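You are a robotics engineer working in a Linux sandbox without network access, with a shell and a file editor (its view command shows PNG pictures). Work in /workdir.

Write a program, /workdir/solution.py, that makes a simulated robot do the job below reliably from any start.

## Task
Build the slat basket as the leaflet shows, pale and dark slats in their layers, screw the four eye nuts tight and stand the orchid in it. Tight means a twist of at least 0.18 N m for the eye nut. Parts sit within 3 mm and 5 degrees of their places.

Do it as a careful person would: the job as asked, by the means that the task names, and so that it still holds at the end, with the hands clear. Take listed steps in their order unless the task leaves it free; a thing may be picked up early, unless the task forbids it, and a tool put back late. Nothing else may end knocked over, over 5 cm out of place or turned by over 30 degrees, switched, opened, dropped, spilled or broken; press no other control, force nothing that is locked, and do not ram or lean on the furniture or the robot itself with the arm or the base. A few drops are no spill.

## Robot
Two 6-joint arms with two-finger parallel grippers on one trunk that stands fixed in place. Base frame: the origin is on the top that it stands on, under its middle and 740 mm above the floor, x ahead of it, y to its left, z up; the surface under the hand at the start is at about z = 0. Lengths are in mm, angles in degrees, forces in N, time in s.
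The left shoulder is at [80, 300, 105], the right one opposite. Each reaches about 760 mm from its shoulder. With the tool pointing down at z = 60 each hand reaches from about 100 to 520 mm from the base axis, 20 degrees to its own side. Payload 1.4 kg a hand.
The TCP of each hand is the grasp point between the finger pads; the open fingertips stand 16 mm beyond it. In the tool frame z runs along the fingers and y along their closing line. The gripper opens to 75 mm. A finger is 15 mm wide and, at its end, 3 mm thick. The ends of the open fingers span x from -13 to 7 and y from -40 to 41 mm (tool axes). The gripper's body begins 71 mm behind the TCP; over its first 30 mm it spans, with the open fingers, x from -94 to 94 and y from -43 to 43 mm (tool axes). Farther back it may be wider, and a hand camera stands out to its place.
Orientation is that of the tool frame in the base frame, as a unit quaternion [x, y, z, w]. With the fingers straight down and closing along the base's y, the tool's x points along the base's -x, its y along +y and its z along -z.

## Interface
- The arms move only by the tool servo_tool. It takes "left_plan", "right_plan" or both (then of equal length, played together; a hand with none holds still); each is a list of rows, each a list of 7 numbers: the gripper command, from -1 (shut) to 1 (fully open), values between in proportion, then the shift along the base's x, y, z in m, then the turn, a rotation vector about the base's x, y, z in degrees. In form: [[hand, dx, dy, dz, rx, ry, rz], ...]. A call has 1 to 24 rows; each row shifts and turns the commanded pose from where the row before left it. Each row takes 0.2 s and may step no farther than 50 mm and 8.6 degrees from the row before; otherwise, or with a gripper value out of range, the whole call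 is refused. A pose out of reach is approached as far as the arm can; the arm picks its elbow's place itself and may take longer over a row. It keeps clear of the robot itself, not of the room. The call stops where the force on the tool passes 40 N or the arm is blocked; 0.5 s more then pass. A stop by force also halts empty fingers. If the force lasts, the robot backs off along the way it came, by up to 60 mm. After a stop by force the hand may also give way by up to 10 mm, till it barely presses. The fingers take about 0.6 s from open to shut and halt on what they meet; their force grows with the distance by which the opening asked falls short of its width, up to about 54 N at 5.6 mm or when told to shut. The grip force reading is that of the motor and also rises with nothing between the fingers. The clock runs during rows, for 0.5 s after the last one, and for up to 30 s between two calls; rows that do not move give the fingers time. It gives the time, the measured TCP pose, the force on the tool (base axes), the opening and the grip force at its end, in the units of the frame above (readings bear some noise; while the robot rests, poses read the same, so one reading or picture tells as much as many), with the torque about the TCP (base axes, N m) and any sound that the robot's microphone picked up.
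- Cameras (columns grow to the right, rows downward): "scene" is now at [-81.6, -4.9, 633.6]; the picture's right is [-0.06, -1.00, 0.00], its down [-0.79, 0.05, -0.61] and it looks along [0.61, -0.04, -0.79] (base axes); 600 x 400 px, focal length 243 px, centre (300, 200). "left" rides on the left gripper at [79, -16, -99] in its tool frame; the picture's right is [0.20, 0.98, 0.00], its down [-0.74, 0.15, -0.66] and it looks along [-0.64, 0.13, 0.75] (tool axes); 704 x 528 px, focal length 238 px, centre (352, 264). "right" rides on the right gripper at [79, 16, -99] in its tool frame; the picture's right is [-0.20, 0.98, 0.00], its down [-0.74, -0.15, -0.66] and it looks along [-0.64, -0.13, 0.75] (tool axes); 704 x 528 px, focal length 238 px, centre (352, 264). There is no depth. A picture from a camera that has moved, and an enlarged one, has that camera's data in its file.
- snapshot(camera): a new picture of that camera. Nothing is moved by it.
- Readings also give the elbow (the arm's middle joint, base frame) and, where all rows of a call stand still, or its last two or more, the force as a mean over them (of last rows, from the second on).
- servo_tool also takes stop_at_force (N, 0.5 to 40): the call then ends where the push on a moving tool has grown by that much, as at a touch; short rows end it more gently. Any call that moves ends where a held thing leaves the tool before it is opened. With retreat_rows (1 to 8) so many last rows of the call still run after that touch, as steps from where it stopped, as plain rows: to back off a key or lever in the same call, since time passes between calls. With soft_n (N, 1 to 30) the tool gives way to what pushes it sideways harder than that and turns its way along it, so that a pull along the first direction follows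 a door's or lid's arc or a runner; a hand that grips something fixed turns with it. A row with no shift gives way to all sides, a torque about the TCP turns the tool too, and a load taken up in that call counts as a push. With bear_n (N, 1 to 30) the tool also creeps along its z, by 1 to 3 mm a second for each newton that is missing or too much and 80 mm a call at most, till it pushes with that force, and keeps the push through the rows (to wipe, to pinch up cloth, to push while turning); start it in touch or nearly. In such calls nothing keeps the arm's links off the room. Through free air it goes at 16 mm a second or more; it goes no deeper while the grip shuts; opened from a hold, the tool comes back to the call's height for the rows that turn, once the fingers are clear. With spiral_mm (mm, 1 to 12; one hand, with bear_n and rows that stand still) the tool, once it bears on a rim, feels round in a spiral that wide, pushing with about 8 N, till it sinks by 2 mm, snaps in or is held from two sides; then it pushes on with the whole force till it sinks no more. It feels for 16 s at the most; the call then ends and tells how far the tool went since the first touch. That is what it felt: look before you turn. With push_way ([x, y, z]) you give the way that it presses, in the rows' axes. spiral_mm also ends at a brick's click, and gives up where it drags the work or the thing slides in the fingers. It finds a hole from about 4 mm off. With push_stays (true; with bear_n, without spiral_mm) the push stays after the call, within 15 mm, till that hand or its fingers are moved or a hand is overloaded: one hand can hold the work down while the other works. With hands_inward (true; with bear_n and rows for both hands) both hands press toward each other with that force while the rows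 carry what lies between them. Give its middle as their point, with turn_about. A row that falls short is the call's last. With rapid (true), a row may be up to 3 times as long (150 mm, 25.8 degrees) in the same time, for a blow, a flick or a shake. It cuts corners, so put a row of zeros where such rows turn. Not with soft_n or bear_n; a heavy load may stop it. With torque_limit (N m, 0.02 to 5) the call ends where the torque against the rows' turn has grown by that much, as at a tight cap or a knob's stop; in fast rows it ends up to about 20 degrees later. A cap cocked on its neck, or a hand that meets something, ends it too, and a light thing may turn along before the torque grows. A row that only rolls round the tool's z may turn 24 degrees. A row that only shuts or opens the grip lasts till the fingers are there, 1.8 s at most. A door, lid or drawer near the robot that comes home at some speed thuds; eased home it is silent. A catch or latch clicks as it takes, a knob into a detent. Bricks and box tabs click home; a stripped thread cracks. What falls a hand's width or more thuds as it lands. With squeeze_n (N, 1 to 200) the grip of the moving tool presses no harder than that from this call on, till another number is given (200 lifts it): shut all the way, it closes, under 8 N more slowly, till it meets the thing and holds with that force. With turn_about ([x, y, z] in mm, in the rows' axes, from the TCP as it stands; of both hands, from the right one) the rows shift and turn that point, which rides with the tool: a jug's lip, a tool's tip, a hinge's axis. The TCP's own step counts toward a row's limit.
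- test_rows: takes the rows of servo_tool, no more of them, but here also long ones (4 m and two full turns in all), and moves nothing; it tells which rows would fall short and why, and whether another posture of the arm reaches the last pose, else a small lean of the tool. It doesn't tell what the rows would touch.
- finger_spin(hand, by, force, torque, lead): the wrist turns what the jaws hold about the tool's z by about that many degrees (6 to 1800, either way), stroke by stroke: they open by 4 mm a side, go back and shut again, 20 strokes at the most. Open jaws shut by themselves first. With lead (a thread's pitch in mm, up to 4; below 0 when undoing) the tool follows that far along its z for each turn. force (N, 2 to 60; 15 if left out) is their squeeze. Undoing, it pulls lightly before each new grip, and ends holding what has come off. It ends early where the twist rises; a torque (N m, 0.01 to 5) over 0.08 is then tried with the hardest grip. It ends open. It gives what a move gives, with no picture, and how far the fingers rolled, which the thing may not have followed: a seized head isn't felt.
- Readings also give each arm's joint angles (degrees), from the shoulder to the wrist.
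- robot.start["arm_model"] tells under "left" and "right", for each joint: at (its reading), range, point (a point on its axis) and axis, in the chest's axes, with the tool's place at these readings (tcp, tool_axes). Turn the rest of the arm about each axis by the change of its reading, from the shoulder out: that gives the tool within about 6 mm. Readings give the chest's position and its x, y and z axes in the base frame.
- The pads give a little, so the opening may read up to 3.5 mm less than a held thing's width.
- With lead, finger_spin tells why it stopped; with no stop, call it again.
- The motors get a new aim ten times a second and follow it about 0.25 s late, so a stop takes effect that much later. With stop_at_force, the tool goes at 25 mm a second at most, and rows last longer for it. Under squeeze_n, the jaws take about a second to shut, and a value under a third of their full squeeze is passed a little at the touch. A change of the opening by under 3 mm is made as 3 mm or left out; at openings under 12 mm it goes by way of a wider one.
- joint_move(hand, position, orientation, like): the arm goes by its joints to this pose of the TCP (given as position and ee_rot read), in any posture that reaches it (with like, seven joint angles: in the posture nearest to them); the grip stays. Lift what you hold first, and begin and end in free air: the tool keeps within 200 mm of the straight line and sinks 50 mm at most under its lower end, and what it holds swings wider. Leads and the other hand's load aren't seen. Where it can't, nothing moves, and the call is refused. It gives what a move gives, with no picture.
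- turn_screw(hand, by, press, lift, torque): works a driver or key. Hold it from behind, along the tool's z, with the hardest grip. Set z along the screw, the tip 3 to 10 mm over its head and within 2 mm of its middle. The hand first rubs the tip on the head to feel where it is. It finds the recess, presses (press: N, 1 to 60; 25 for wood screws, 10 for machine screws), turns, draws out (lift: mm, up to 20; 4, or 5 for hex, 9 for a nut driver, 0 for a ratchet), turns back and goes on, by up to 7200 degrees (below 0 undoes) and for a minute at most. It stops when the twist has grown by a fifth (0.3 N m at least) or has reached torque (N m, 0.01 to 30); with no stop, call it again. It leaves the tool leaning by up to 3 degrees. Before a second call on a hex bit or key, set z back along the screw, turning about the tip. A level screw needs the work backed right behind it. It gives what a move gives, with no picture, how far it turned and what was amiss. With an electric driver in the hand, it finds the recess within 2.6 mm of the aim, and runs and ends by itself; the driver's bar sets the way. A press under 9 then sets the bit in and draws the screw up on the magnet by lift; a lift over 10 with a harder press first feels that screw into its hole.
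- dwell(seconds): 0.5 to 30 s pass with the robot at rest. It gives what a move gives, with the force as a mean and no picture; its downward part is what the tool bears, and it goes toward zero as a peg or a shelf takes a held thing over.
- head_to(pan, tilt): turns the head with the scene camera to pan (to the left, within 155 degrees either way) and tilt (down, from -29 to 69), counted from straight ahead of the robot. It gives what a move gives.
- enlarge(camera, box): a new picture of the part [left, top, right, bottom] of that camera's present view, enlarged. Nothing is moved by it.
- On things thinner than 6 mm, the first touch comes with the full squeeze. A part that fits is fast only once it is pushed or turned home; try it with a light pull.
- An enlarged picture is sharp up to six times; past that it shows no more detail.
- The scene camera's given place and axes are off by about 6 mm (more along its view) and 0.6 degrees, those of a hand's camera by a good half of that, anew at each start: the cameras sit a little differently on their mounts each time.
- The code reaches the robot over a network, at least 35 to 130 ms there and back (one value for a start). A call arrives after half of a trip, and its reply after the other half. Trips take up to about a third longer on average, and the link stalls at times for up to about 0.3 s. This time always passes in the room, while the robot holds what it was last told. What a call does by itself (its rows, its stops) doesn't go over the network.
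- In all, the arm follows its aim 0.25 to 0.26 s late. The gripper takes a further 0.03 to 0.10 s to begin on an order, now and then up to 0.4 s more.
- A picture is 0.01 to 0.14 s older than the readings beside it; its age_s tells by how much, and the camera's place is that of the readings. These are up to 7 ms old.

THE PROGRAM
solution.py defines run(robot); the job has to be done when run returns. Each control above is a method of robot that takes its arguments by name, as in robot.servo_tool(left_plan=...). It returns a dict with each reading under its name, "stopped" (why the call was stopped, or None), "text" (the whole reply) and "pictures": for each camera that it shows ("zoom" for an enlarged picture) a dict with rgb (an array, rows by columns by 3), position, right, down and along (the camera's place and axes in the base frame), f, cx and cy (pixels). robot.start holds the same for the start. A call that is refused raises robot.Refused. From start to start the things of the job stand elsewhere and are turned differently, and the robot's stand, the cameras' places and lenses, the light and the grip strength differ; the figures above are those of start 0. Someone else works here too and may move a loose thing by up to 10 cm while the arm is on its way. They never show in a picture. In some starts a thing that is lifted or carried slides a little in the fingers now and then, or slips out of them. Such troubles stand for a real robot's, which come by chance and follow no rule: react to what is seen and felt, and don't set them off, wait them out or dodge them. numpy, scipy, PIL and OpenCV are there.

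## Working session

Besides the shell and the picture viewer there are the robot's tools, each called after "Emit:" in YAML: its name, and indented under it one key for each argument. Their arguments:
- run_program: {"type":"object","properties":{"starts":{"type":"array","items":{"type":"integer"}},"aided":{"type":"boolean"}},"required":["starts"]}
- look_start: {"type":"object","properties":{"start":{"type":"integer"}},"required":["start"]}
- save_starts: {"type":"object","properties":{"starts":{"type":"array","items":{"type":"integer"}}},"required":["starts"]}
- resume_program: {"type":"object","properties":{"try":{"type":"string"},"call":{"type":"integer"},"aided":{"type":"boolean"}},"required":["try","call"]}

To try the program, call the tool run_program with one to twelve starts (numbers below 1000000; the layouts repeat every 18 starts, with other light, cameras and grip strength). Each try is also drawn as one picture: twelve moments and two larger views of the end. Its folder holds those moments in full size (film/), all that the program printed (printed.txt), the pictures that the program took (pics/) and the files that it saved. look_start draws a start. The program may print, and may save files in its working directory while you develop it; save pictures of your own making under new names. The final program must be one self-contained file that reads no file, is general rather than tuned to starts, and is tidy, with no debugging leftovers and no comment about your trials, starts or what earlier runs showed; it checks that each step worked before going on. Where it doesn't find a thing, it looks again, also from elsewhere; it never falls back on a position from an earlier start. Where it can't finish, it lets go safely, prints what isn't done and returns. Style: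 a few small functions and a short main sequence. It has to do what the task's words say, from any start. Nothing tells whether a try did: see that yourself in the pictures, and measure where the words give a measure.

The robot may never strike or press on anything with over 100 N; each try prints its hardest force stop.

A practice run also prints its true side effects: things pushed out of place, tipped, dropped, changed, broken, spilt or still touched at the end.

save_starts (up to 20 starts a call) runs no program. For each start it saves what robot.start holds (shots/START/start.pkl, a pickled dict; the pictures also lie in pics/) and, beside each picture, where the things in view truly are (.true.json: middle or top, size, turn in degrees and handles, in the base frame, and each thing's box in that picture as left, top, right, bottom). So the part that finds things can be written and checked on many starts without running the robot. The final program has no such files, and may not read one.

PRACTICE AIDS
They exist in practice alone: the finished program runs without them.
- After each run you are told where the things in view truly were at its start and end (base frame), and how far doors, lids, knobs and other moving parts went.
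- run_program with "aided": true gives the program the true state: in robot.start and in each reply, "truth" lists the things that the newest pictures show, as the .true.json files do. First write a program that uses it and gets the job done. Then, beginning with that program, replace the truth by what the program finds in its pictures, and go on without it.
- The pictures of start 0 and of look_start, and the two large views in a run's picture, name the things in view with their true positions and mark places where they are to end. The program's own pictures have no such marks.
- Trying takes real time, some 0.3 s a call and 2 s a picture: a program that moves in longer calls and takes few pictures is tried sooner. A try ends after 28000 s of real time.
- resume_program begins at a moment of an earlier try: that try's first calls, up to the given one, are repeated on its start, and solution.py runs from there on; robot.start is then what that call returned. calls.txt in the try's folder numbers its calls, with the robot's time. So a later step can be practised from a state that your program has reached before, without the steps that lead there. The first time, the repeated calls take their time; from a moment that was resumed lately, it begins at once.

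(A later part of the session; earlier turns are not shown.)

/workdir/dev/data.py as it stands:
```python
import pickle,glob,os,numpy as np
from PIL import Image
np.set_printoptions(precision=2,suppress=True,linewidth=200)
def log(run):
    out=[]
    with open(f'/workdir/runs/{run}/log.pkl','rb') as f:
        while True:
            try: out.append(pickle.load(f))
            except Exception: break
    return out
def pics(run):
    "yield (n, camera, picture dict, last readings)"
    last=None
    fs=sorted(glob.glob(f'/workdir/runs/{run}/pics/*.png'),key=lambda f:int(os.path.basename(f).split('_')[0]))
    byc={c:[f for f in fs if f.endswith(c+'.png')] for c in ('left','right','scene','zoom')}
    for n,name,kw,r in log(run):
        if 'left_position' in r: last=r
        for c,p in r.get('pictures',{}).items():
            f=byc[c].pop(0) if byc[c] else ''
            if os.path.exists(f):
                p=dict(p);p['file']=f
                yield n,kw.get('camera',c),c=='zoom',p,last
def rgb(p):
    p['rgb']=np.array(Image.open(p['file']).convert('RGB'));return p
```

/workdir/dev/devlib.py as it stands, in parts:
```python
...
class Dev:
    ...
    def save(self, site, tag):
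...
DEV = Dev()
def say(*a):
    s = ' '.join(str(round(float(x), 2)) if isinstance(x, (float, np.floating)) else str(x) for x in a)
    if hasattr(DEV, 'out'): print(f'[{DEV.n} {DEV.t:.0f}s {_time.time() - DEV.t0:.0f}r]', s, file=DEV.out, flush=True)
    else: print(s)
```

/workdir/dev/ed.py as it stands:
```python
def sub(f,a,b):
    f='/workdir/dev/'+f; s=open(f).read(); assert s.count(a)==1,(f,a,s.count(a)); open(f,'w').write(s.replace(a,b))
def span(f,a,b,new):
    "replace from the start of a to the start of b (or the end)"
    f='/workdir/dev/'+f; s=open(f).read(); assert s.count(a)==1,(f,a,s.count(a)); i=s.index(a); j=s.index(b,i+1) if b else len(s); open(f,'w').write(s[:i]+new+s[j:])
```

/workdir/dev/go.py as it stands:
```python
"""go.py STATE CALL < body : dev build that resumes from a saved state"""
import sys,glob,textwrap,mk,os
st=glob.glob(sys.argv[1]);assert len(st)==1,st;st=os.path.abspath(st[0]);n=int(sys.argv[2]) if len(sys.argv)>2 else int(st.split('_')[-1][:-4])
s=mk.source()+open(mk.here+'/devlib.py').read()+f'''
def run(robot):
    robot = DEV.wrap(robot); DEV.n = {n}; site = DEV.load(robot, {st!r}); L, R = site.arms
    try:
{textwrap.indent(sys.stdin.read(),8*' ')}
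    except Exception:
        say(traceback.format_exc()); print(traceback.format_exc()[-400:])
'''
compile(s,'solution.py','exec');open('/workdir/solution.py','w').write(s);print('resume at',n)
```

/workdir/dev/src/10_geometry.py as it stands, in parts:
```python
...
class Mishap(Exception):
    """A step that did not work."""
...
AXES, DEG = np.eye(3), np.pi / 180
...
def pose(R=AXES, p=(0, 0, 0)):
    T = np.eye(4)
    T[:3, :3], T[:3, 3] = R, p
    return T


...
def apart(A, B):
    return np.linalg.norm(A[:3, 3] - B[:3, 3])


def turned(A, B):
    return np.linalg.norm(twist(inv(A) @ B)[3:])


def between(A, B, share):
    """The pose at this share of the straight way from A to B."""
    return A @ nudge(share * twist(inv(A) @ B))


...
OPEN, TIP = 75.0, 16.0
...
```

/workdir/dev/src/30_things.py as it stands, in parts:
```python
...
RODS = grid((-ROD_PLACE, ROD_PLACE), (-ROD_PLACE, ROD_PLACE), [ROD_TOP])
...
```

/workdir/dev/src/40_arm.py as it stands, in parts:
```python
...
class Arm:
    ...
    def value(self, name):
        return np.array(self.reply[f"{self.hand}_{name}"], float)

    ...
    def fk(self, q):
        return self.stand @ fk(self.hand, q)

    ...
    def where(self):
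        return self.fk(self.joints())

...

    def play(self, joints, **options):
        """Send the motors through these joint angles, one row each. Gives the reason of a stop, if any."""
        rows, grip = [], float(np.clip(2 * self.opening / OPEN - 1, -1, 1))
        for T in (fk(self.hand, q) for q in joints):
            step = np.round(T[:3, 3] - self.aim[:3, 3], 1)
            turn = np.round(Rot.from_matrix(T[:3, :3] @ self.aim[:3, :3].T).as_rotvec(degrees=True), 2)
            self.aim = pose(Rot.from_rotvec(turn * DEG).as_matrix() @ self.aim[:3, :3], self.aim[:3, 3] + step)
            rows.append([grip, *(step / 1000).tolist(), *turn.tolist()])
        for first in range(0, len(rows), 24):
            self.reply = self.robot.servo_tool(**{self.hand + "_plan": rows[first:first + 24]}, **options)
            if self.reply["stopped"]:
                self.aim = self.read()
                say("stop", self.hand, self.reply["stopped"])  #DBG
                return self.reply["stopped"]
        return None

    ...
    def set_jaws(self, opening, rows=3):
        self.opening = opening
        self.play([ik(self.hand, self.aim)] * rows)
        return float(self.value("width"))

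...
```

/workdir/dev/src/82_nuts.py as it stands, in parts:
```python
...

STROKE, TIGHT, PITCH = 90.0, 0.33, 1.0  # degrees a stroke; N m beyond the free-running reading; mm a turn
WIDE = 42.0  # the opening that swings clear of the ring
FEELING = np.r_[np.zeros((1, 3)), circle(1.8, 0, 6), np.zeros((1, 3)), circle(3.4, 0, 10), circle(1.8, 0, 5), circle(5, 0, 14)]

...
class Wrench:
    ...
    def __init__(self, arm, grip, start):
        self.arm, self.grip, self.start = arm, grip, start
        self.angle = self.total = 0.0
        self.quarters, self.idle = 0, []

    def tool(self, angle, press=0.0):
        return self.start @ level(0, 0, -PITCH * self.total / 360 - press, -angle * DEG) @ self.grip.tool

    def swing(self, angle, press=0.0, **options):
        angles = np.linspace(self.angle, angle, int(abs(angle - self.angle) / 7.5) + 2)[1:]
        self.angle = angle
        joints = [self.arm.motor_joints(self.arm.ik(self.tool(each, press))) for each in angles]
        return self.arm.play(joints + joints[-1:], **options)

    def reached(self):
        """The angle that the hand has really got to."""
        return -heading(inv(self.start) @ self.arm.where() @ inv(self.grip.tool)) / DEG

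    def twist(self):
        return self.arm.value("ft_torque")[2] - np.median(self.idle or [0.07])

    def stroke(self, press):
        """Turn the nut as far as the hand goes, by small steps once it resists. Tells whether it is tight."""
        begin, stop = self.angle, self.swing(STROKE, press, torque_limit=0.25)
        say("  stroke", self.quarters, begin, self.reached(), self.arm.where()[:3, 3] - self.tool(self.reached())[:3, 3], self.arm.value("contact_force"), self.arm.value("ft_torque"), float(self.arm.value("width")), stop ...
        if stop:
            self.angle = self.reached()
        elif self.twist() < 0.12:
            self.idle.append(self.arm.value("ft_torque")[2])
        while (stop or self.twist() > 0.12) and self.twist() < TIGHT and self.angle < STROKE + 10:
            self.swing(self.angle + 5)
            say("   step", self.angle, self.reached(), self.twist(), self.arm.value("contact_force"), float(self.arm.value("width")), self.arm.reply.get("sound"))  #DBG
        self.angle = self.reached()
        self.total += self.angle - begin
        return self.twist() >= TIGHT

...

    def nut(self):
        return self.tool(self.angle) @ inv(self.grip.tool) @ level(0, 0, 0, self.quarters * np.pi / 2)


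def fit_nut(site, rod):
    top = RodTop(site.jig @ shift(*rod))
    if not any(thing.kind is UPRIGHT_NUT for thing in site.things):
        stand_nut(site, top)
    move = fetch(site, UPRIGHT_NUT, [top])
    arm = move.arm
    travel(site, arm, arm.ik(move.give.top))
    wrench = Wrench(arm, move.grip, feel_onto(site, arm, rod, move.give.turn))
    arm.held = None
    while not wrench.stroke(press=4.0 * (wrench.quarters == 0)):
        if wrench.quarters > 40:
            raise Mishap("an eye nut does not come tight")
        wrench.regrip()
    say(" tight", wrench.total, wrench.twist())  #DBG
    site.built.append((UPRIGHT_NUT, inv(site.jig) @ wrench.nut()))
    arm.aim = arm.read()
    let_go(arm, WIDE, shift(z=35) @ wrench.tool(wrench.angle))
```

```bash
cd /workdir/dev && for r in 023 024 025 026 027; do echo == $r; cut -c1-170 ../runs/${r}_start0/say.txt | grep -v arrive | tail -32; done; python3 - <<'E'
import sys; sys.path.insert(0,'/workdir/dev')
from data import log
for n,name,kw,r in log('028_start0'):
    if n in (598,599) and 'text' in r: print(r['text'])
E
```

```text
== 023
[540 985s 44r] turn 7 [ 0.75  0.77 -7.68] -44.36 [-0.63  0.03] [ 0.1 -2.4 -0.5] [0.01 0.18 0.11] 5.4 None None
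[543 990s 46r] grip 8 [ 1.15 -0.11 -0.17] 27.3 [ 0.03 -0.06 -0.02]
[544 994s 49r] turn 8 [ 0.67  0.43 -8.07] -44.19 [-0.34  0.26] [-1.6 -2.1 -2.6] [-0.04 -0.13  0.06] 27.3 None None
[547 999s 50r] grip 9 [-0.24  1.74  0.36] 5.4 [ 0.01 -0.01  0.01]
[548 1002s 54r] turn 9 [ 1.59  0.63 -7.2 ] -44.32 [-0.86 -0.06] [-0.5 -0.3  2.7] [-0.01  0.16  0.08] 5.4 None None
[551 1008s 56r] grip 10 [-0.24  0.97 -0.3 ] 27.0 [-0.01 -0.01 -0.04]
[552 1012s 59r] turn 10 [-0.19  0.45 -8.25] -44.42 [-0.24  0.2 ] [ 1.7 -0.5  1.3] [-0.12  0.18  0.07] 27.0 None None
[555 1017s 61r] grip 11 [-0.43  1.46 -0.04] 5.4 [ 0.04 -0.03 -0.01]
[555 1017s 61r] saved stroke 555
[557 1021s 65r] turn 11 [ 0.08  0.76 -8.68] -44.03 [-0.37  0.07] [ 1.2 -0.9  1.3] [0.05 0.1  0.07] 5.4 None None
[560 1027s 67r] grip 12 [ 0.36  0.36 -0.83] 27.0 [ 0.11 -0.11  0.02]
[561 1031s 71r] turn 12 [-0.16  0.62 -9.66] -44.41 [-0.28  0.09] [-0.5 -0.8 -0.6] [-0.16  0.24  0.07] 27.0 None None
[564 1036s 74r] grip 13 [1.56 0.4  0.51] 5.4 [ 0.13 -0.03  0.  ]
[565 1040s 80r] turn 13 [ 0.61  0.36 -8.86] -44.65 [-0.39  0.17] [-1.7 -1.5 -0.1] [-0.12 -0.1   0.08] 5.4 None None
[568 1046s 84r] grip 14 [ 0.27  0.96 -0.31] 27.0 [-0.05 -0.12 -0.02]
[569 1050s 89r] turn 14 [ 0.58  0.39 -9.64] -44.63 [-0.04  0.  ] [-1.6 -3.6 -4.2] [ 0.12 -0.2   0.08] 27.0 None None
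[572 1056s 92r] grip 15 [ 0.66  0.95 -0.41] 5.4 [ 0.08  0.03 -0.01]
[572 1056s 92r] saved stroke 572
[574 1059s 97r] turn 15 [ 1.1  -0.1  -9.16] -44.68 [-0.38  0.27] [-1.4 -0.8  0.8] [ 0.01 -0.09  0.05] 5.4 None None
[577 1064s 100r] grip 16 [ 1.38  0.28 -1.48] 27.0 [ 0.03 -0.14 -0.05]
[578 1069s 105r] turn 16 [  0.02   0.48 -11.13] -44.38 [ 0.2  -0.09] [-1.4 -1.4 -1.6] [-0.02 -0.17  0.06] 27.0 None None
[581 1074s 108r] grip 17 [ 1.28  1.36 -0.46] 5.4 [-0.03  0.    0.01]
[582 1078s 112r] turn 17 [  1.54   0.23 -10.55] -44.71 [-0.25  0.37] [-0.5 -3.7 -1.3] [0.11 0.11 0.08] 5.4 None None
[585 1083s 115r] grip 18 [-0.22  0.93 -1.32] 27.0 [ 0.06 -0.06 -0.02]
[586 1087s 119r] turn 18 [ -0.51   1.21 -11.25] -44.38 [-0.05 -0.05] [-1.5 -1.7 -2.2] [-0.13  0.17  0.03] 27.0 None None
[589 1092s 122r] grip 19 [ 0.86 -0.11  0.19] 5.4 [ 0.07  0.08 -0.09]
[589 1092s 122r] saved stroke 589
[591 1096s 128r] turn 19 [  0.22   0.66 -10.36] -44.34 [-0.22  0.34] [ 1.7 -0.4  0.8] [ 0.21 -0.08  0.11] 5.4 None None
[594 1102s 130r] grip 20 [-0.02  1.62 -1.07] 27.0 [ 0.04 -0.14 -0.03]
[595 1107s 140r] stop right stopped in row 11 (right hand): the torque grew by the amount asked; the commanded pose is now the measured one
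[595 1107s 140r] turn 20 [  0.13   1.38 -11.7 ] -28.52 [-0.25  0.18] [0.9 1.1 0.4] [ 0.08  0.11 -0.08] 27.0 None stopped in row 11 (right hand): the torque grew by the am
[596 1107s 140r] saved seated 596
== 024
[597 1109s 2r] step -31.5 [  0.25   1.41 -11.69] -29.69 [-0.37  0.15] [-0.3 -2.1 -0.5] [-0.01 -0.03  0.16] 27.0 None None
[598 1110s 5r] step -34.5 [  0.28   0.79 -11.64] -32.13 [-0.28 -0.06] [ 0.4 -0.5 -0.9] [-0.23  0.06  0.12] 27.0 None None
[599 1112s 7r] step -37.5 [  0.38   1.02 -11.7 ] -34.89 [-0.42  0.14] [ 0.6 -1.4 -0.5] [-0.21  0.12  0.18] 27.0 None None
[601 1114s 10r] step -40.5 [  0.08   1.28 -11.73] -38.12 [-0.39  0.24] [ 0.1 -1.  -0.5] [-0.15  0.16  0.14] 27.0 None None
[602 1115s 12r] step -43.5 [  0.48   1.42 -11.74] -41.05 [-0.14  0.02] [-0.1 -0.8  0. ] [-0.06 -0.01  0.17] 27.0 None None
[603 1116s 14r] step -46.5 [  0.23   1.61 -11.58] -43.79 [-0.26 -0.  ] [-0.6 -0.9  0.6] [-0.21  0.19  0.25] 27.0 None None
[605 1118s 17r] step -49.5 [  0.06   1.83 -11.57] -47.27 [-0.05  0.  ] [-0.2 -1.   0.6] [-0.08  0.    0.22] 27.0 None None
[606 1120s 19r] step -52.5 [  0.21   2.04 -11.49] -50.16 [-0.19  0.08] [-0.1 -1.   0.3] [-0.17  0.21  0.17] 27.0 None None
[607 1121s 21r] step -55.5 [  0.19   1.9  -11.49] -52.96 [-0.1   0.14] [-0.4 -1.1  0.6] [-0.08  0.06  0.23] 27.0 None None
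[609 1123s 24r] step -58.5 [  0.23   1.98 -11.38] -56.21 [ 0.01 -0.03] [ 0.2 -1.4 -0.1] [-0.11  0.07  0.22] 27.0 None None
[610 1124s 25r] step -61.5 [  0.24   1.57 -11.37] -59.04 [0.18 0.  ] [ 0.4 -1.8 -0.3] [-0.06  0.04  0.22] 27.0 None None
[611 1126s 27r] step -64.5 [  0.33   1.3  -11.37] -61.75 [ 0.19 -0.02] [ 0.5 -2.1 -0.2] [-0.08  0.11  0.3 ] 27.0 None None
[613 1127s 30r] step -67.5 [  0.37   1.15 -11.49] -64.37 [-0.03  0.06] [ 1.5 -0.6  0.4] [-0.24  0.24  0.26] 27.0 None None
[614 1129s 32r] step -70.5 [  0.56   0.75 -11.44] -67.78 [0.26 0.04] [-0.2 -1.7 -0.6] [-0.05  0.12  0.25] 27.0 None None
[615 1130s 34r] step -73.5 [  0.21   1.44 -11.53] -70.44 [0.18 0.21] [ 1.1 -2.3 -0.6] [-0.11  0.27  0.28] 27.0 None None
[617 1132s 37r] step -76.5 [  0.15   1.3  -11.5 ] -73.65 [0.09 0.26] [ 0.6 -2.9 -0.5] [-0.09  0.28  0.36] 27.0 None None
[617 1132s 37r] ['stopped', 'text', 'time', 'left_position', 'left_ee_rot', 'left_contact_force', 'left_mean force', 'left_ft_torque', 'left_width', 'left_grasp_force', '
== 025
[597 1109s 2r] step -38.5 [  0.32   1.97 -11.46] -36.33 [-0.24  0.17] [-1.5 -3.5  0.4] [-0.09 -0.19  0.29] 27.0 None None
[598 1110s 3r] step -48.5 [  0.33   2.2  -11.73] -45.71 [-0.33  0.05] [-1.9 -4.3 -0.3] [ 0.27 -0.21  0.43] 27.0 None None
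[599 1111s 4r] step -58.5 [  0.24   1.89 -11.68] -56.26 [0.01 0.09] [-0.6 -2.  -0.2] [ 0.04 -0.05  0.34] 27.0 None None
[602 1116s 7r] grip [ -0.59   0.43 -11.99] 34.45 [-0.1   0.12] [1.2 0.6 0.5] [0.   0.14 0.1 ] 5.4 None None
[604 1117s 9r] step 23.74175734300323 [ -1.43   0.99 -11.94] 27.18 [-0.19  0.16] [ 2.2 -0.3  0.7] [ 0.   -0.01  0.42] 5.4 None None
[605 1118s 11r] step 13.74175734300323 [ -1.36   0.95 -12.11] 17.86 [-0.35  0.29] [ 1.4 -0.7  1.5] [0.05 0.   0.48] 5.7 None None
[606 1119s 12r] step 3.741757343003229 [ -2.14   1.24 -12.17] 8.2 [-0.03  0.73] [-0.9 -2.6 -1. ] [ 0.16 -0.1   0.69] 5.7 None None
[607 1120s 14r] step -6.258242656996771 [ -2.02   0.94 -12.12] -1.25 [0.06 0.78] [ 1.6 -2.8 -0.8] [0.08 0.   0.68] 5.7 None None
[608 1122s 15r] step -16.25824265699677 [ -1.72   0.37 -12.  ] -10.89 [-0.03  0.81] [ 0.4 -1.  -3.5] [0.02 0.03 0.75] 5.7 None None
[609 1122s 17r] step -26.25824265699677 [ -1.79   1.12 -11.99] -20.36 [-0.12  1.13] [-0.5 -2.8 -0.3] [0.1  0.12 0.91] 5.9 None None
[610 1124s 18r] step -36.25824265699677 [ -1.97   1.18 -12.03] -30.07 [0.24 1.13] [-2.1 -5.1  0. ] [ 0.29 -0.16  1.15] 6.2 None None
[611 1125s 20r] step -46.25824265699677 [ -1.83   0.99 -11.77] -40.23 [0.71 1.33] [ 2.8 -1.1  1.8] [0.25 0.01 1.06] 7.0 None None
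[612 1126s 21r] step -56.25824265699677 [ -2.33   1.15 -11.79] -49.72 [0.87 1.33] [ 0.8 -4.2  0.2] [0.2  0.1  1.17] 7.8 None None
[613 1127s 23r] step -66.25824265699677 [ -2.16   1.46 -11.91] -59.63 [1.23 1.43] [-1.  -4.  -0.1] [ 0.21 -0.15  1.17] 8.4 None None
[616 1132s 25r] grip [ -1.28   0.07 -11.81] 30.68 [-0.05 -0.32] [-1.   0.2 -0.9] [ 0.    0.04 -0.02] 27.3 None None
[618 1134s 27r] step 20.371803980943575 [ -1.02   2.23 -11.94] 22.65 [-0.03 -0.56] [1.7 0.  0.8] [-0.03  0.04  0.27] 27.3 None None
[619 1135s 28r] step 10.371803980943575 [  1.57   1.42 -12.04] 11.05 [-0.26 -0.36] [-0.8  0.4  0.8] [ 0.06 -0.03 -0.08] 25.9 None None
[620 1136s 29r] step 0.37180398094357514 [ 4.09  2.37 -8.06] -1.61 [-0.54 -1.45] [1.  2.4 2.3] [-0.17  0.16 -0.52] 19.2 None None
[621 1137s 30r] step -9.628196019056425 [ 7.51  0.81 -7.47] -12.89 [-1.59 -0.88] [-0.9  1.   0. ] [-0.4   0.02 -0.75] 14.0 None None
[622 1138s 31r] step -19.628196019056425 [13.56 -1.49 -5.45] -21.42 [-3.22 -0.13] [ 2.8  1.1 -0.7] [-0.38  0.02 -0.33] 8.1 None None
[623 1139s 32r] step -29.628196019056425 [15.63 -2.74 -5.54] -31.32 [-3.82  0.59] [ 1.2 -1.5 -0.7] [-0.36 -0.02 -0.34] 6.5 None None
[624 1140s 34r] step -39.628196019056425 [15.87 -3.64 -5.52] -40.72 [-3.86  0.99] [ 2.3 -0.6  0.9] [-0.28 -0.04 -0.19] 5.4 None None
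[625 1141s 35r] step -49.628196019056425 [15.06 -3.08 -5.47] -49.26 [-3.31  0.65] [ 0.7 -4.7 -0.6] [ 0.28 -0.05  0.26] 5.1 None None
[626 1142s 36r] step -59.628196019056425 [15.14 -3.77 -5.04] -58.91 [-3.2   0.62] [ 0.4 -5.8 -2.1] [ 0.4  -0.07  0.47] 5.7 None None
[629 1148s 38r] grip [ -0.78   0.81 -11.84] 31.55 [-0.29 -0.11] [-0.8 -0.6  0. ] [-0.01 -0.18  0.04] 27.3 None None
[631 1149s 40r] step 21.0906821865389 [  0.21   3.08 -11.88] 23.17 [-0.44 -0.65] [ 2.1  0.3 -0.1] [-0.04 -0.04  0.22] 27.0 None None
[632 1150s 41r] step 11.0906821865389 [  1.37   2.95 -11.92] 12.02 [-0.37 -0.68] [2.5 0.8 0.2] [-0.15 -0.15 -0.06] 25.7 None None
[633 1151s 42r] step 1.0906821865388991 [ 5.1   1.99 -7.48] -0.97 [-0.94 -1.54] [2.7 3.1 3.5] [-0.17  0.13 -0.48] 18.6 None None
[634 1152s 43r] stop right stopped in row 2 (right hand): the held thing left the tool; the commanded pose is now the measured one
[634 1152s 43r] step -8.9093178134611 [17.08  2.94 -2.53] -9.93 [-4.09 -0.81] [2.  1.6 0.1] [-0.03  0.   -0.06] 0.0 None stopped in row 2 (right hand): the held thing lef
== 026
[514 926s 11r] (2, 0) down [ 3.37  0.95 -1.77] 45.01 [-1.21 -0.68] [-0.3  1.   4.5] [-0.07  0.11 -0.03] 5.4 None None
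[515 929s 13r]    circle 1.5 [ 3.12  2.17 -1.71] 45.13 [-1.14 -1.18] [-0.3 -1.   4.1] [-0.05  0.1  -0.02] 5.4 None None
[516 932s 15r]    circle 3 [ 4.04  2.41 -1.91] 44.93 [-1.3  -1.52] [-0.7 -1.8  3.8] [-0.04  0.15  0.  ] 5.4 None None
[517 934s 17r]    up [3.12 1.48 6.01] 44.98 [-0.2  -0.64] [-0.6 -0.2 -1.3] [ 0.02 -0.04  0.02] 5.4 None None
[519 939s 19r] (0, 2) down [ 0.13  1.86 -5.22] 45.1 [-0.3   0.07] [1.6 0.4 3.3] [-0.08  0.14  0.01] 5.4 None None
[520 942s 21r]    circle 1.5 [ 0.53  1.56 -5.46] 44.95 [-0.62 -0.06] [-0.6 -0.1  3.2] [-0.16  0.15  0.04] 5.4 None None
[521 945s 23r]    circle 3 [ 0.07  2.46 -5.35] 45.03 [-0.68 -0.39] [ 0.  -0.4  2.2] [-0.09  0.06  0.01] 5.4 None None
[522 947s 24r]    up [1.23 2.11 5.15] 45.0 [-0.04 -0.04] [ 0.   0.4 -2.1] [ 0.01 -0.04 -0.02] 5.4 None None
[524 952s 27r] (-2, 0) down [-0.55  1.11 -5.32] 44.99 [-0.49 -0.25] [1.3 0.1 3.8] [-0.08  0.25  0.01] 5.4 None None
[525 955s 29r]    circle 1.5 [-0.43  1.37 -5.39] 44.97 [-1.01 -0.51] [-1.3 -0.5  3.4] [-0.18  0.17  0.03] 5.4 None None
[526 958s 32r]    circle 3 [-0.55  1.67 -5.45] 44.97 [-0.97 -0.8 ] [-0.5 -0.3  3.3] [-0.2   0.21 -0.04] 5.4 None None
[527 960s 34r]    up [-0.33  1.89  4.51] 45.17 [-0.46 -0.33] [-0.3  0.  -0.5] [0.01 0.   0.04] 5.4 None None
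[530 967s 37r] (0, -2) down [ 0.81 -0.59 -1.88] 44.98 [-1.28 -0.59] [-0.3  0.1  5. ] [-0.04  0.07 -0.02] 5.4 None None
[531 970s 39r]    circle 1.5 [ 0.73 -0.24 -1.92] 44.94 [-1.15 -0.95] [-0.7 -0.9  3.5] [0.   0.07 0.  ] 5.4 None None
[532 973s 41r]    circle 3 [ 2.12  0.63 -1.7 ] 45.01 [-1.3  -1.35] [-1.1 -2.   5.4] [-0.01  0.1   0.  ] 5.4 None None
[533 975s 43r]    up [ 0.92 -0.47  5.52] 44.98 [-0.21 -0.65] [-0.8 -0.2 -0.9] [0.04 0.01 0.01] 5.4 None None
[537 983s 47r] (3.5, 0) down [ 3.56  1.27 -1.92] 44.91 [-0.84 -0.56] [-0.4 -0.1  4.1] [-0.03  0.13 -0.02] 5.4 None None
[538 986s 49r]    circle 1.5 [ 3.49  2.37 -1.71] 44.99 [-0.9  -0.89] [-0.3 -0.5  4.6] [-0.06  0.12 -0.02] 5.4 None None
[539 989s 52r]    circle 3 [ 4.36  3.13 -1.98] 45.02 [-0.85 -1.14] [-0.4 -0.6  4.3] [-0.02  0.11 -0.02] 5.4 None None
[540 991s 53r]    up [4.11 2.32 6.49] 45.06 [-0.19 -0.45] [-0.1  0.3 -1.4] [ 0.   -0.02  0.01] 5.4 None None
[542 996s 55r] (0, 3.5) down [ 0.96  4.59 -1.99] 45.01 [-0.85 -0.51] [0.2 0.2 5.2] [-0.08  0.04  0.03] 5.4 None None
[543 999s 58r]    circle 1.5 [ 0.71  5.69 -1.8 ] 45.13 [-1.11 -0.99] [-1.1 -1.5  3.5] [-0.07  0.08 -0.01] 5.4 None None
[544 1002s 61r]    circle 3 [ 2.43  6.79 -1.91] 45.02 [-1.28 -1.3 ] [-0.9 -1.1  3.9] [-0.03  0.08  0.  ] 5.4 None None
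[545 1004s 62r]    up [0.19 5.28 6.65] 45.08 [-0.15 -0.71] [-0.2 -0.9 -1.6] [ 0.01 -0.02 -0.01] 5.4 None None
[547 1008s 65r] (-3.5, 0) down [-2.87  1.01 -1.84] 44.88 [-0.65 -0.4 ] [-1.7 -0.4  4.5] [-0.09  0.08 -0.02] 5.4 None None
[548 1011s 67r]    circle 1.5 [-3.02  1.69 -1.87] 45.05 [-1.08 -0.84] [-0.1 -0.2  4.4] [-0.1   0.08 -0.01] 5.4 None None
[549 1014s 69r]    circle 3 [-0.99  1.05 -5.38] 44.72 [-1.07 -0.76] [-1.1 -1.   1.7] [-0.16  0.13 -0.04] 5.4 None None
[550 1017s 71r]    up [-1.27  0.94  4.53] 44.89 [-0.21 -0.2 ] [ 0.6  0.2 -0.3] [ 0.01 -0.09 -0.01] 5.4 None None
[553 1023s 74r] (0, -3.5) down [ 0.16 -2.62 -2.1 ] 44.88 [-1.03 -0.72] [0.7 0.8 6. ] [-0.05  0.1  -0.02] 5.4 None None
[554 1026s 76r]    circle 1.5 [ 0.27 -2.1  -2.16] 44.92 [-0.89 -0.9 ] [-1.1 -0.7  4.7] [-0.07  0.1  -0.01] 5.4 None None
[555 1029s 78r]    circle 3 [ 0.79 -1.1  -1.9 ] 45.09 [-0.93 -1.5 ] [ 0.  -1.   4.1] [0.05 0.14 0.05] 5.4 None None
[556 1031s 79r]    up [ 1.17 -2.92  4.67] 44.99 [-0.13 -0.6 ] [-0.9  1.  -0.2] [ 0.02 -0.02  0.02] 5.4 None None
== 027
[506 908s 2r] (2.5, 0) down [ 2.88  1.32 -1.64] 45.16 [-0.08 -0.05] [1.1 0.3 3.3] [-0.04  0.05 -0.03] 5.4 None None
[507 925s 15r]    spiral [ 3.35  0.65 -1.77] 45.25 [-5.45 -1.58] [ 2.  -1.5  6.5] [-0.01  0.    0.05] 5.4 None None
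[507 925s 15r] , tilt: [-3.5, 52.2]
[508 928s 18r]    up [-3.74  1.13 -4.92] 45.4 [2.12 0.68] [-0.9 -0.9 -2.8] [ 0.19 -0.3   0.  ] 5.4 None None
time: 1132.4
left_position: [291.2, 302.4, 232.4]
left_ee_rot: [-0.012, 0.979, 0.008, 0.202]
left_contact_force: [-0.2, 0.4, 0.4]
left_ft_torque: [0.03, 0.01, 0.0]
left_width: 35.6
left_grasp_force: 0.0
left_joint angles: [0.1, -15.4, 0.0, 93.0, 79.0, 91.2, 1.2]
left_elbow: [9.9, 300.0, 359.8]
right_position: [315.7, -162.8, 159.6]
right_ee_rot: [0.027, 0.974, -0.014, 0.225]
right_contact_force: [1.4, 1.0, 0.4]
right_ft_torque: [0.12, 0.07, -0.13]
right_width: 27.0
right_grasp_force: 53.6
right_joint angles: [32.5, -7.3, 0.0, 104.1, 62.0, 105.5, 32.7]
right_elbow: [49.2, -307.1, 366.9]
right joints allow a turn about the tool's z of: [80.0, -160.0]
chest position: [0.1, 0.1, 105.0]
chest axes: [[1.0, 0.0, 0.0], [0.0, 1.0, 0.0], [0.0, 0.0, 1.0]]
head pan, tilt: [-3.5, 52.2]
stopped in row 13 (right hand): the torque grew by the amount asked; the commanded pose is now the measured one
time: 1133.5
left_position: [291.2, 302.4, 232.4]
left_ee_rot: [-0.012, 0.979, 0.008, 0.202]
left_contact_force: [0.2, 0.1, -1.1]
left_ft_torque: [0.0, 0.02, 0.02]
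left_width: 35.6
left_grasp_force: 0.1
left_joint angles: [0.1, -15.4, 0.0, 93.0, 79.0, 91.2, 1.2]
left_elbow: [9.9, 300.0, 359.8]
right_position: [314.5, -162.5, 159.7]
right_ee_rot: [0.051, 0.974, -0.019, 0.221]
right_contact_force: [1.9, 0.4, 1.6]
right_ft_torque: [0.11, -0.07, 0.31]
right_width: 27.0
right_grasp_force: 53.7
right_joint angles: [32.7, -6.7, 0.0, 103.4, 63.2, 106.3, 35.8]
right_elbow: [51.0, -305.9, 366.9]
right joints allow a turn about the tool's z of: [80.0, -170.0]
chest position: [0.1, 0.1, 105.0]
chest axes: [[1.0, 0.0, 0.0], [0.0, 1.0, 0.0], [0.0, 0.0, 1.0]]
head pan, tilt: [-3.5, 52.2]
```

```bash
cd /workdir/dev && cat > e.py <<'E'
from ed import *
f='src/40_arm.py'
span(f,'    def play(','        for first in range','''    def rows_to(self, T):
        """The rows that take the aim to a pose, as few as may be."""
        start, grip = self.aim, float(np.clip(2 * self.opening / OPEN - 1, -1, 1))
        count = int(max(apart(start, T) / 48, turned(start, T) / (8.4 * DEG))) + 1
        for goal in (between(start, T, (k + 1) / count) for k in range(count)):
            step = np.round(goal[:3, 3] - self.aim[:3, 3], 1)
            turn = np.round(Rot.from_matrix(goal[:3, :3] @ self.aim[:3, :3].T).as_rotvec(degrees=True), 2)
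            self.aim = pose(Rot.from_rotvec(turn * DEG).as_matrix() @ self.aim[:3, :3], self.aim[:3, 3] + step)
            yield [grip, *(step / 1000).tolist(), *turn.tolist()]

    def play(self, joints, **options):
        """Send the motors through these joint angles, a row each. Gives the reason of a stop, if any."""
        rows = [row for q in joints for row in self.rows_to(fk(self.hand, q))]
''')
f='src/82_nuts.py'
sub(f,'''STROKE, TIGHT, PITCH = 90.0, 0.33, 1.0  # degrees a stroke; N m beyond the free-running reading; mm a turn
WIDE = 42.0  # the opening that swings clear of the ring
''','''STROKE, PITCH, WIDE = 90.0, 1.0, 42.0  # degrees a stroke, mm a turn, and the opening that swings clear of the ring
RESISTS, TIGHT, AMPLY_TIGHT = 0.12, 0.32, 0.45  # N m beyond the reading of a free nut; the ring's edges slip at the last
''')
span(f,'    def stroke(','    def nut(','''    def tighten(self):
        """Go on by small steps to the stroke's end, or till the nut is tight. Tells whether it is."""
        on_edges, twists = self.quarters % 2, [0.0, 0.0, 0.0]
        while np.mean(twists[-3:]) < (TIGHT if on_edges else AMPLY_TIGHT) and self.angle < STROKE + 8:
            self.swing(self.angle + 5)
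            twists.append(self.twist())
            say("   step", self.angle, self.reached(), self.twist(), self.arm.value("contact_force"), self.arm.value("ft_torque"), float(self.arm.value("width")), self.arm.reply.get("sound"))  #DBG
            if on_edges and self.arm.value("width") < 25.8 and max(twists) > 2 * RESISTS:
                return True
        return np.mean(twists[-3:]) >= TIGHT

    def stroke(self):
        """Turn the nut as far as the hand goes; the first stroke presses it into the thread. Tells whether it is tight."""
        begin, stop = self.angle, self.swing(STROKE, 4.0 * (self.quarters == 0), torque_limit=2 * RESISTS)
        say("  stroke", self.quarters, begin, self.reached(), self.arm.where()[:3, 3] - self.tool(self.reached())[:3, 3], self.arm.value("contact_force"), self.arm.value("ft_torque"), float(self.arm.value("width")), bool(stop))  #DBG
        self.seated = bool(stop) or self.twist() > RESISTS
        if stop:
            self.angle = self.reached()
        if not self.seated:
            self.idle.append(self.arm.value("ft_torque")[2])
        tight = self.seated and self.tighten()
        self.angle = self.reached()
        self.total += self.angle - begin
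        return tight

    def regrip(self):
        """Let go, swing a quarter turn back and take hold again, by turns on the ring's edges and on its faces.

        A nut that resists has lagged behind the fingers."""
        self.arm.set_jaws(WIDE, rows=1)
        self.swing(self.angle - STROKE - 5 * self.seated)
        self.quarters += 1
        if abs(self.arm.set_jaws(0.0, rows=1) - (5.4, 27.0)[self.quarters % 2]) > 3:
            raise Mishap("the hand lost its hold on an eye nut")

''')
sub(f,'self.quarters, self.idle = 0, []','self.quarters, self.idle, self.seated = 0, [], False')
sub(f,'wrench.stroke(press=4.0 * (wrench.quarters == 0))','wrench.stroke()')
E
python3 e.py
python3 go.py st/stack0_462.pkl <<'E'
for rod in RODS[[3, 0, 2]]:
    fit_nut(site, rod); DEV.save(site, 'nut')
E
```

```text
resume at 462
```

Emit:
resume_program:
  try: "017_start0"
  call: 462

```text
start 0: the program ran to its end; ended at 1828 s after 453 calls; force stops 0; side effects: none; picture: runs/029_start0/film.png
truly, at the start (base frame, mm): pale slat middle [278.0, 14.0, 7.0], turned 4.0 degrees; pale slat middle [362.0, 109.0, 7.0], turned -6.0 degrees; pale slat middle [331.0, 155.0, 7.0], turned 2.0 degrees; pale slat middle [302.0, 203.0, 7.0], turned 179.0 degrees; dark slat middle [182.0, -151.0, 7.0], turned -82.0 degrees; dark slat middle [311.0, -293.0, 7.0], turned -9.0 degrees; dark slat middle [298.0, -364.0, 7.0], turned -5.0 degrees; dark slat middle [266.0, -424.0, 7.0], turned -5.0 degrees; pale slat middle [270.0, 254.0, 7.0], turned 10.0 degrees; pale slat middle [363.0, 314.0, 7.0], turned -3.0 degrees; pale slat middle [426.0, 399.0, 7.0], turned 1.0 degrees; pale slat middle [511.0, 158.0, 7.0], turned -101.0 degrees; dark slat middle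 [262.0, -506.0, 7.0], turned 178.0 degrees; dark slat middle [472.0, -551.0, 7.0], turned 10.0 degrees; basket orchid middle [612.0, -359.0, 72.0], turned -1.0 degrees; eye nut middle [539.0, -442.0, 7.0], turned 162.0 degrees
truly, at the end (base frame, mm): pale slat middle [439.0, -105.0, 44.0], turned -91.0 degrees; pale slat middle [376.0, -167.0, 30.0], turned -1.0 degrees; pale slat middle [379.0, -42.0, 30.0], turned -1.0 degrees; pale slat middle [316.0, -103.0, 44.0], turned 89.0 degrees; dark slat middle [378.0, -167.0, 58.0], turned 180.0 degrees; dark slat middle [440.0, -105.0, 72.0], turned 90.0 degrees; dark slat middle [317.0, -104.0, 72.0], turned 89.0 degrees; dark slat middle [378.0, -43.0, 58.0], turned 0.0 degrees; pale slat middle [378.0, -167.0, 86.0], turned 180.0 degrees; pale slat middle [379.0, -42.0, 86.0], turned -1.0 degrees; pale slat middle [440.0, -106.0, 100.0], turned -91.0 degrees; pale slat middle [317.0, -103.0, 100.0], turned -91.0 degrees; dark slat middle [376.0, -166.0, 114.0], turned 180.0 degrees; dark slat middle [380.0, -42.0, 114.0], turned -1.0 degrees; basket orchid middle [612.0, -359.0, 72.0], turned -1.0 degrees; eye nut middle [315.0, -166.0, 140.0], turned 50.0 degrees
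```

```bash
cd /workdir/dev && cat > s.sh <<'E'
#!/bin/bash
# s.sh RUN [pattern to drop]
cut -c1-${W:-200} /workdir/runs/$(printf %03d $((10#$1)))_start${S:-*}/say.txt | grep -Ev "${2:-arrive|settle| sight|stroke.*False}"
E
chmod +x s.sh; ./s.sh 29
```

```text
[462 826s 1r] move eye nut right 2.4 [ 411.15 -453.5 ] [ 368.65 -311.84   25.  ] [0.   1.69] 40.05 27.0 True
[466 837s 5r]   seen [('eye ', [534.0, -438.0], 0.73), ('eye ', [411.0, -456.0], 0.74), ('eye ^', [418.0, -443.0], 0.41)]
[466 837s 5r]  confirm 0.74 [-0.33 -2.46  0.33] 5.3 0.31
[473 849s 8r]  pick right [-0.99  0.56 -0.98] 27.0
[481 868s 15r] move eye nut right 0.78 [ 368.65 -311.84] [431.81 -41.54 153.8 ] [-4.97 11.01] 32.0 5.4 True
[485 878s 19r]   seen [('eye ', [469.0, -331.0], 0.66), ('eye ', [369.0, -317.0], 0.3), ('eye ^', [365.0, -312.0], 0.72)]
[485 878s 19r]  confirm 1.0 [-3.95  0.12  0.  ] 25.0 0.01
[492 890s 22r]  pick right [-1.23 -0.08 -0.78] 5.4
[494 894s 24r]  held 0.85 40 [ 1.32  0.16  0.76  1.07 -0.21  0.  ]
[503 915s 35r]   touch [-5.41  0.97  0.  ] [[ 0.46  0.43 -1.76]] [ 0.6 -0.1  4.6]
[507 922s 41r]   touch [0. 0. 0.] [[-1.4   0.61 -3.96]] [6.6 3.2 5.8]
[592 1125s 159r] stop right stopped in row 7 (right hand): the torque grew by the amount asked; the commanded pose is now the measured one
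[592 1125s 159r]   stroke 21 -0.43 34.34 [-0.7   1.22  3.1 ] [-2.1 -0.1 -1.9] [ 0.02  0.04 -0.1 ] 27.0 True
[593 1126s 160r]    step 39.34 36.7 0.16 [-1.6 -1.3 -0.4] [-0.06 -0.23  0.21] 27.0 None
[594 1127s 161r]    step 44.34 41.46 0.2 [-1.6 -1.4 -0.4] [-0.05 -0.12  0.25] 27.0 None
[595 1128s 163r]    step 49.34 46.11 0.33 [-3.8 -2.5  0.4] [-0.02 -0.15  0.38] 27.0 None
[596 1130s 164r]    step 54.34 50.9 0.25 [-0.9 -0.7 -0.2] [-0.14 -0.13  0.3 ] 27.0 None
[597 1130s 165r]    step 59.34 55.86 0.29 [-2.3 -1.6  1.1] [-0.1  -0.12  0.34] 27.0 None
[598 1132s 167r]    step 64.34 60.95 0.32 [-1.3 -2.4 -0.3] [-0.13 -0.03  0.37] 27.0 None
[599 1133s 168r]    step 69.34 65.72 0.32 [-1.3 -3.  -0.5] [-0.17 -0.08  0.37] 27.0 None
[600 1134s 169r]    step 74.34 70.45 0.42 [ 0.5 -0.2  0.7] [0.02 0.03 0.47] 27.0 None
[600 1134s 169r]  tight 1960.45 0.42
[602 1137s 171r] saved nut 602
[602 1137s 172r] move eye nut right 0.72 [ 468.68 -331.34] [ 368.65 -311.84   25.  ] [0.   3.18] 45.0 27.0 True
[605 1145s 175r]   seen [('eye ', [533.0, -435.0], 0.76), ('eye ', [496.0, -301.0], 0.38), ('eye ^', [455.0, -342.0], 0.34)]
[605 1145s 175r] move eye nut right 3.07 [ 468.68 -331.34] [ 368.65 -311.84   25.  ] [0.   3.18] 45.0 27.0 True
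[607 1146s 176r]   seen [('eye ', [534.0, -435.0], 0.74), ('eye ', [495.0, -301.0], 0.39), ('eye ^', [455.0, -342.0], 0.36)]
[607 1146s 176r] move eye nut right 3.52 [ 468.68 -331.34] [ 368.65 -311.84   25.  ] [0.   3.18] 45.0 27.0 True
[609 1148s 177r]   seen [('eye ', [534.0, -435.0], 0.75), ('eye ', [495.0, -300.0], 0.41), ('eye ^', [455.0, -341.0], 0.35)]
[609 1148s 185r] move eye nut right 3.55 [ 534.03 -434.8 ] [ 364.13 -354.85    5.3 ] [-1.37 -5.02] 25.0 27.0 False
[611 1158s 188r]   seen [('eye ', [469.0, -332.0], 0.69), ('eye ', [533.0, -436.0], 0.72), ('orch', [599.0, -360.0], 0.61), ('orch', [599.0, -360.0], 0.61), ('orch', [600.0, -360.0], 0.59), ('eye ^', 
[611 1158s 188r]  confirm 0.76 [-0.71 -1.15  0.  ] 5.3 0.18
[617 1170s 191r]  pick right [ 0.03 -0.44 -0.97] 29.4
[624 1186s 197r] move eye nut right 0.75 [ 364.13 -354.85] [ 368.65 -311.84   25.  ] [0.   3.18] 45.0 27.0 True
[629 1203s 202r]   seen [('eye ', [364.0, -355.0], 0.66), ('eye ', [471.0, -332.0], 0.75), ('eye ^', [363.0, -338.0], 0.36)]
[629 1203s 202r]  confirm 1.0 [ 0.28 -0.37  0.  ] 5.3 0.24
[634 1213s 205r]  pick right [0.74 0.31 1.09] 27.0
[642 1235s 215r] move eye nut right 0.26 [ 368.65 -311.84] [ 307.64 -165.37  153.8 ] [-2.57 11.26] 24.0 5.4 True
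[646 1244s 218r]   seen [('eye ', [468.0, -331.0], 0.68), ('eye ^', [366.0, -311.0], 0.7)]
[646 1244s 218r]  confirm 1.0 [-2.89  1.2   0.  ] 25.0 0.01
[652 1256s 221r]  pick right [-0.55 -0.81  0.65] 5.4
[654 1260s 223r]  held 0.95 40 [ 1.76  0.09 -1.29  0.39  0.1  -0.  ]
[662 1278s 235r]   touch [-5.28  1.55  0.  ] [[-0.42 -0.25 -1.27]] [1.8 0.4 7.8]
[666 1286s 241r]   touch [0. 0. 0.] [[-0.22  0.64 -5.02]] [1.2 0.4 4.6]
[751 1481s 403r] stop right stopped in row 12 (right hand): the torque grew by the amount asked; the commanded pose is now the measured one
[751 1481s 403r]   stroke 21 -0.43 75.07 [ 0.91 -0.62  0.23] [0.9 0.7 1.5] [-0.01  0.06 -0.08] 27.0 True
[752 1482s 404r]    step 80.07 78.09 0.12 [ 0.2 -1.2 -0.5] [-0.13  0.01  0.15] 27.0 None
[753 1484s 405r]    step 85.07 83.06 0.25 [-0.8 -2.4  0.4] [ 0.06 -0.09  0.28] 27.0 None
[754 1485s 406r]    step 90.07 87.64 0.24 [ 1.1 -1.1  0.8] [-0.21  0.11  0.27] 27.0 None
[755 1486s 408r]    step 95.07 92.36 0.28 [-0.7 -0.5 -0.2] [-0.14  0.    0.31] 27.0 None
[756 1487s 409r]    step 100.07 97.61 0.15 [-1.7 -2.7  0.3] [-0.07  0.12  0.18] 27.0 None
[760 1494s 413r] stop right stopped in row 2 (right hand): the torque grew by the amount asked; the commanded pose is now the measured one
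[760 1494s 413r]   stroke 22 2.61 5.22 [ 0.7  -0.41 -0.51] [-1.8 -1.1  1.1] [ 0.03 -0.03 -0.14] 5.4 True
[761 1495s 414r]    step 10.22 7.49 0.15 [ 1.2 -0.4  0. ] [-0.05  0.07  0.18] 5.4 None
[762 1496s 415r]    step 15.22 11.65 0.35 [1.9 0.2 0.6] [-0.15  0.11  0.38] 5.4 None
[763 1497s 417r]    step 20.22 16.57 0.4 [ 1.8 -0.8  1.1] [-0.09  0.15  0.43] 5.4 None
[764 1498s 418r]    step 25.22 21.31 0.44 [ 2.1 -0.9  1.1] [-0.08  0.11  0.47] 5.4 None
[765 1499s 420r]    step 30.22 25.94 0.54 [ 2.7 -1.6 -0.1] [0.15 0.1  0.57] 5.7 None
[765 1499s 420r]  tight 2010.94 0.54
[767 1503s 421r] saved nut 767
[767 1503s 425r] move eye nut right 4.3 [ 467.71 -331.1 ] [ 368.65 -311.84    5.3 ] [ 0.   -2.49] 10.0 27.0 False
[770 1513s 428r]   seen [('eye ', [547.0, -303.0], 0.36), ('eye ', [469.0, -332.0], 0.65), ('orch', [600.0, -358.0], 0.56), ('orch', [600.0, -358.0], 0.56), ('eye ^', [461.0, -339.0], 0.4)]
[770 1513s 428r]  confirm 0.75 [ 1.44 -0.76  0.  ] 5.3 1.59
[776 1524s 432r]  pick right [ 0.6  -0.49 -1.32] 27.0
[782 1539s 438r] move eye nut right 0.59 [ 368.65 -311.84] [ 368.65 -311.84   25.  ] [0.   3.18] 45.0 27.0 True
[785 1542s 440r]   seen [('eye ', [364.0, -312.0], 0.71), ('eye ^', [349.0, -306.0], 0.42)]
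[785 1542s 440r]  confirm 1.0 [-4.4   0.16  0.  ] 5.3 0.07
[789 1550s 442r]  pick right [ 0.73 -0.52  0.46] 27.0
[797 1570s 453r] move eye nut right 0.54 [ 368.65 -311.84] [ 431.64 -165.54  153.8 ] [-2.57 11.26] 24.0 5.4 True
[801 1580s 457r]   seen [('eye ^', [367.0, -310.0], 0.67)]
[801 1580s 457r]  confirm 1.0 [-2.09  2.12  0.  ] 25.0 0.01
[807 1591s 460r]  pick right [ 0.46 -0.63 -0.29] 5.4
[809 1594s 463r]  held 1.0 40 [ 0.65 -0.02 -0.53  0.13  0.23 -0.  ]
[817 1612s 476r]   touch [-4.98  2.33  0.  ] [[ 0.13  0.12 -1.25]] [1.6 1.1 3.7]
[823 1624s 486r]   touch [0. 0. 0.] [[ 0.36  1.2  -5.3 ]] [1.  0.8 3.5]
[908 1819s 688r] stop right stopped in row 3 (right hand): the torque grew by the amount asked; the commanded pose is now the measured one
[908 1819s 688r]   stroke 21 -1.29 11.64 [-0.55  1.37  1.37] [-1.1  0.2 -2.7] [ 0.01  0.08 -0.1 ] 27.0 True
[909 1820s 690r]    step 16.64 14.44 0.17 [-1.8 -0.8  0.6] [-0.04 -0.17  0.21] 27.0 None
[910 1821s 692r]    step 21.64 19.21 0.28 [1.8 0.  1.3] [-0.01  0.07  0.32] 27.0 None
[911 1822s 694r]    step 26.64 23.94 0.34 [4.8 0.5 4.3] [0.   0.15 0.38] 27.0 None
[912 1823s 696r]    step 31.64 28.77 0.3 [ 1.8 -0.2  1.2] [-0.03 -0.01  0.34] 27.0 None
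[913 1824s 698r]    step 36.64 33.43 0.37 [3.9 0.1 3.1] [0.07 0.16 0.41] 27.0 None
[913 1824s 698r]  tight 1923.43 0.37
[915 1828s 699r] saved nut 915
```

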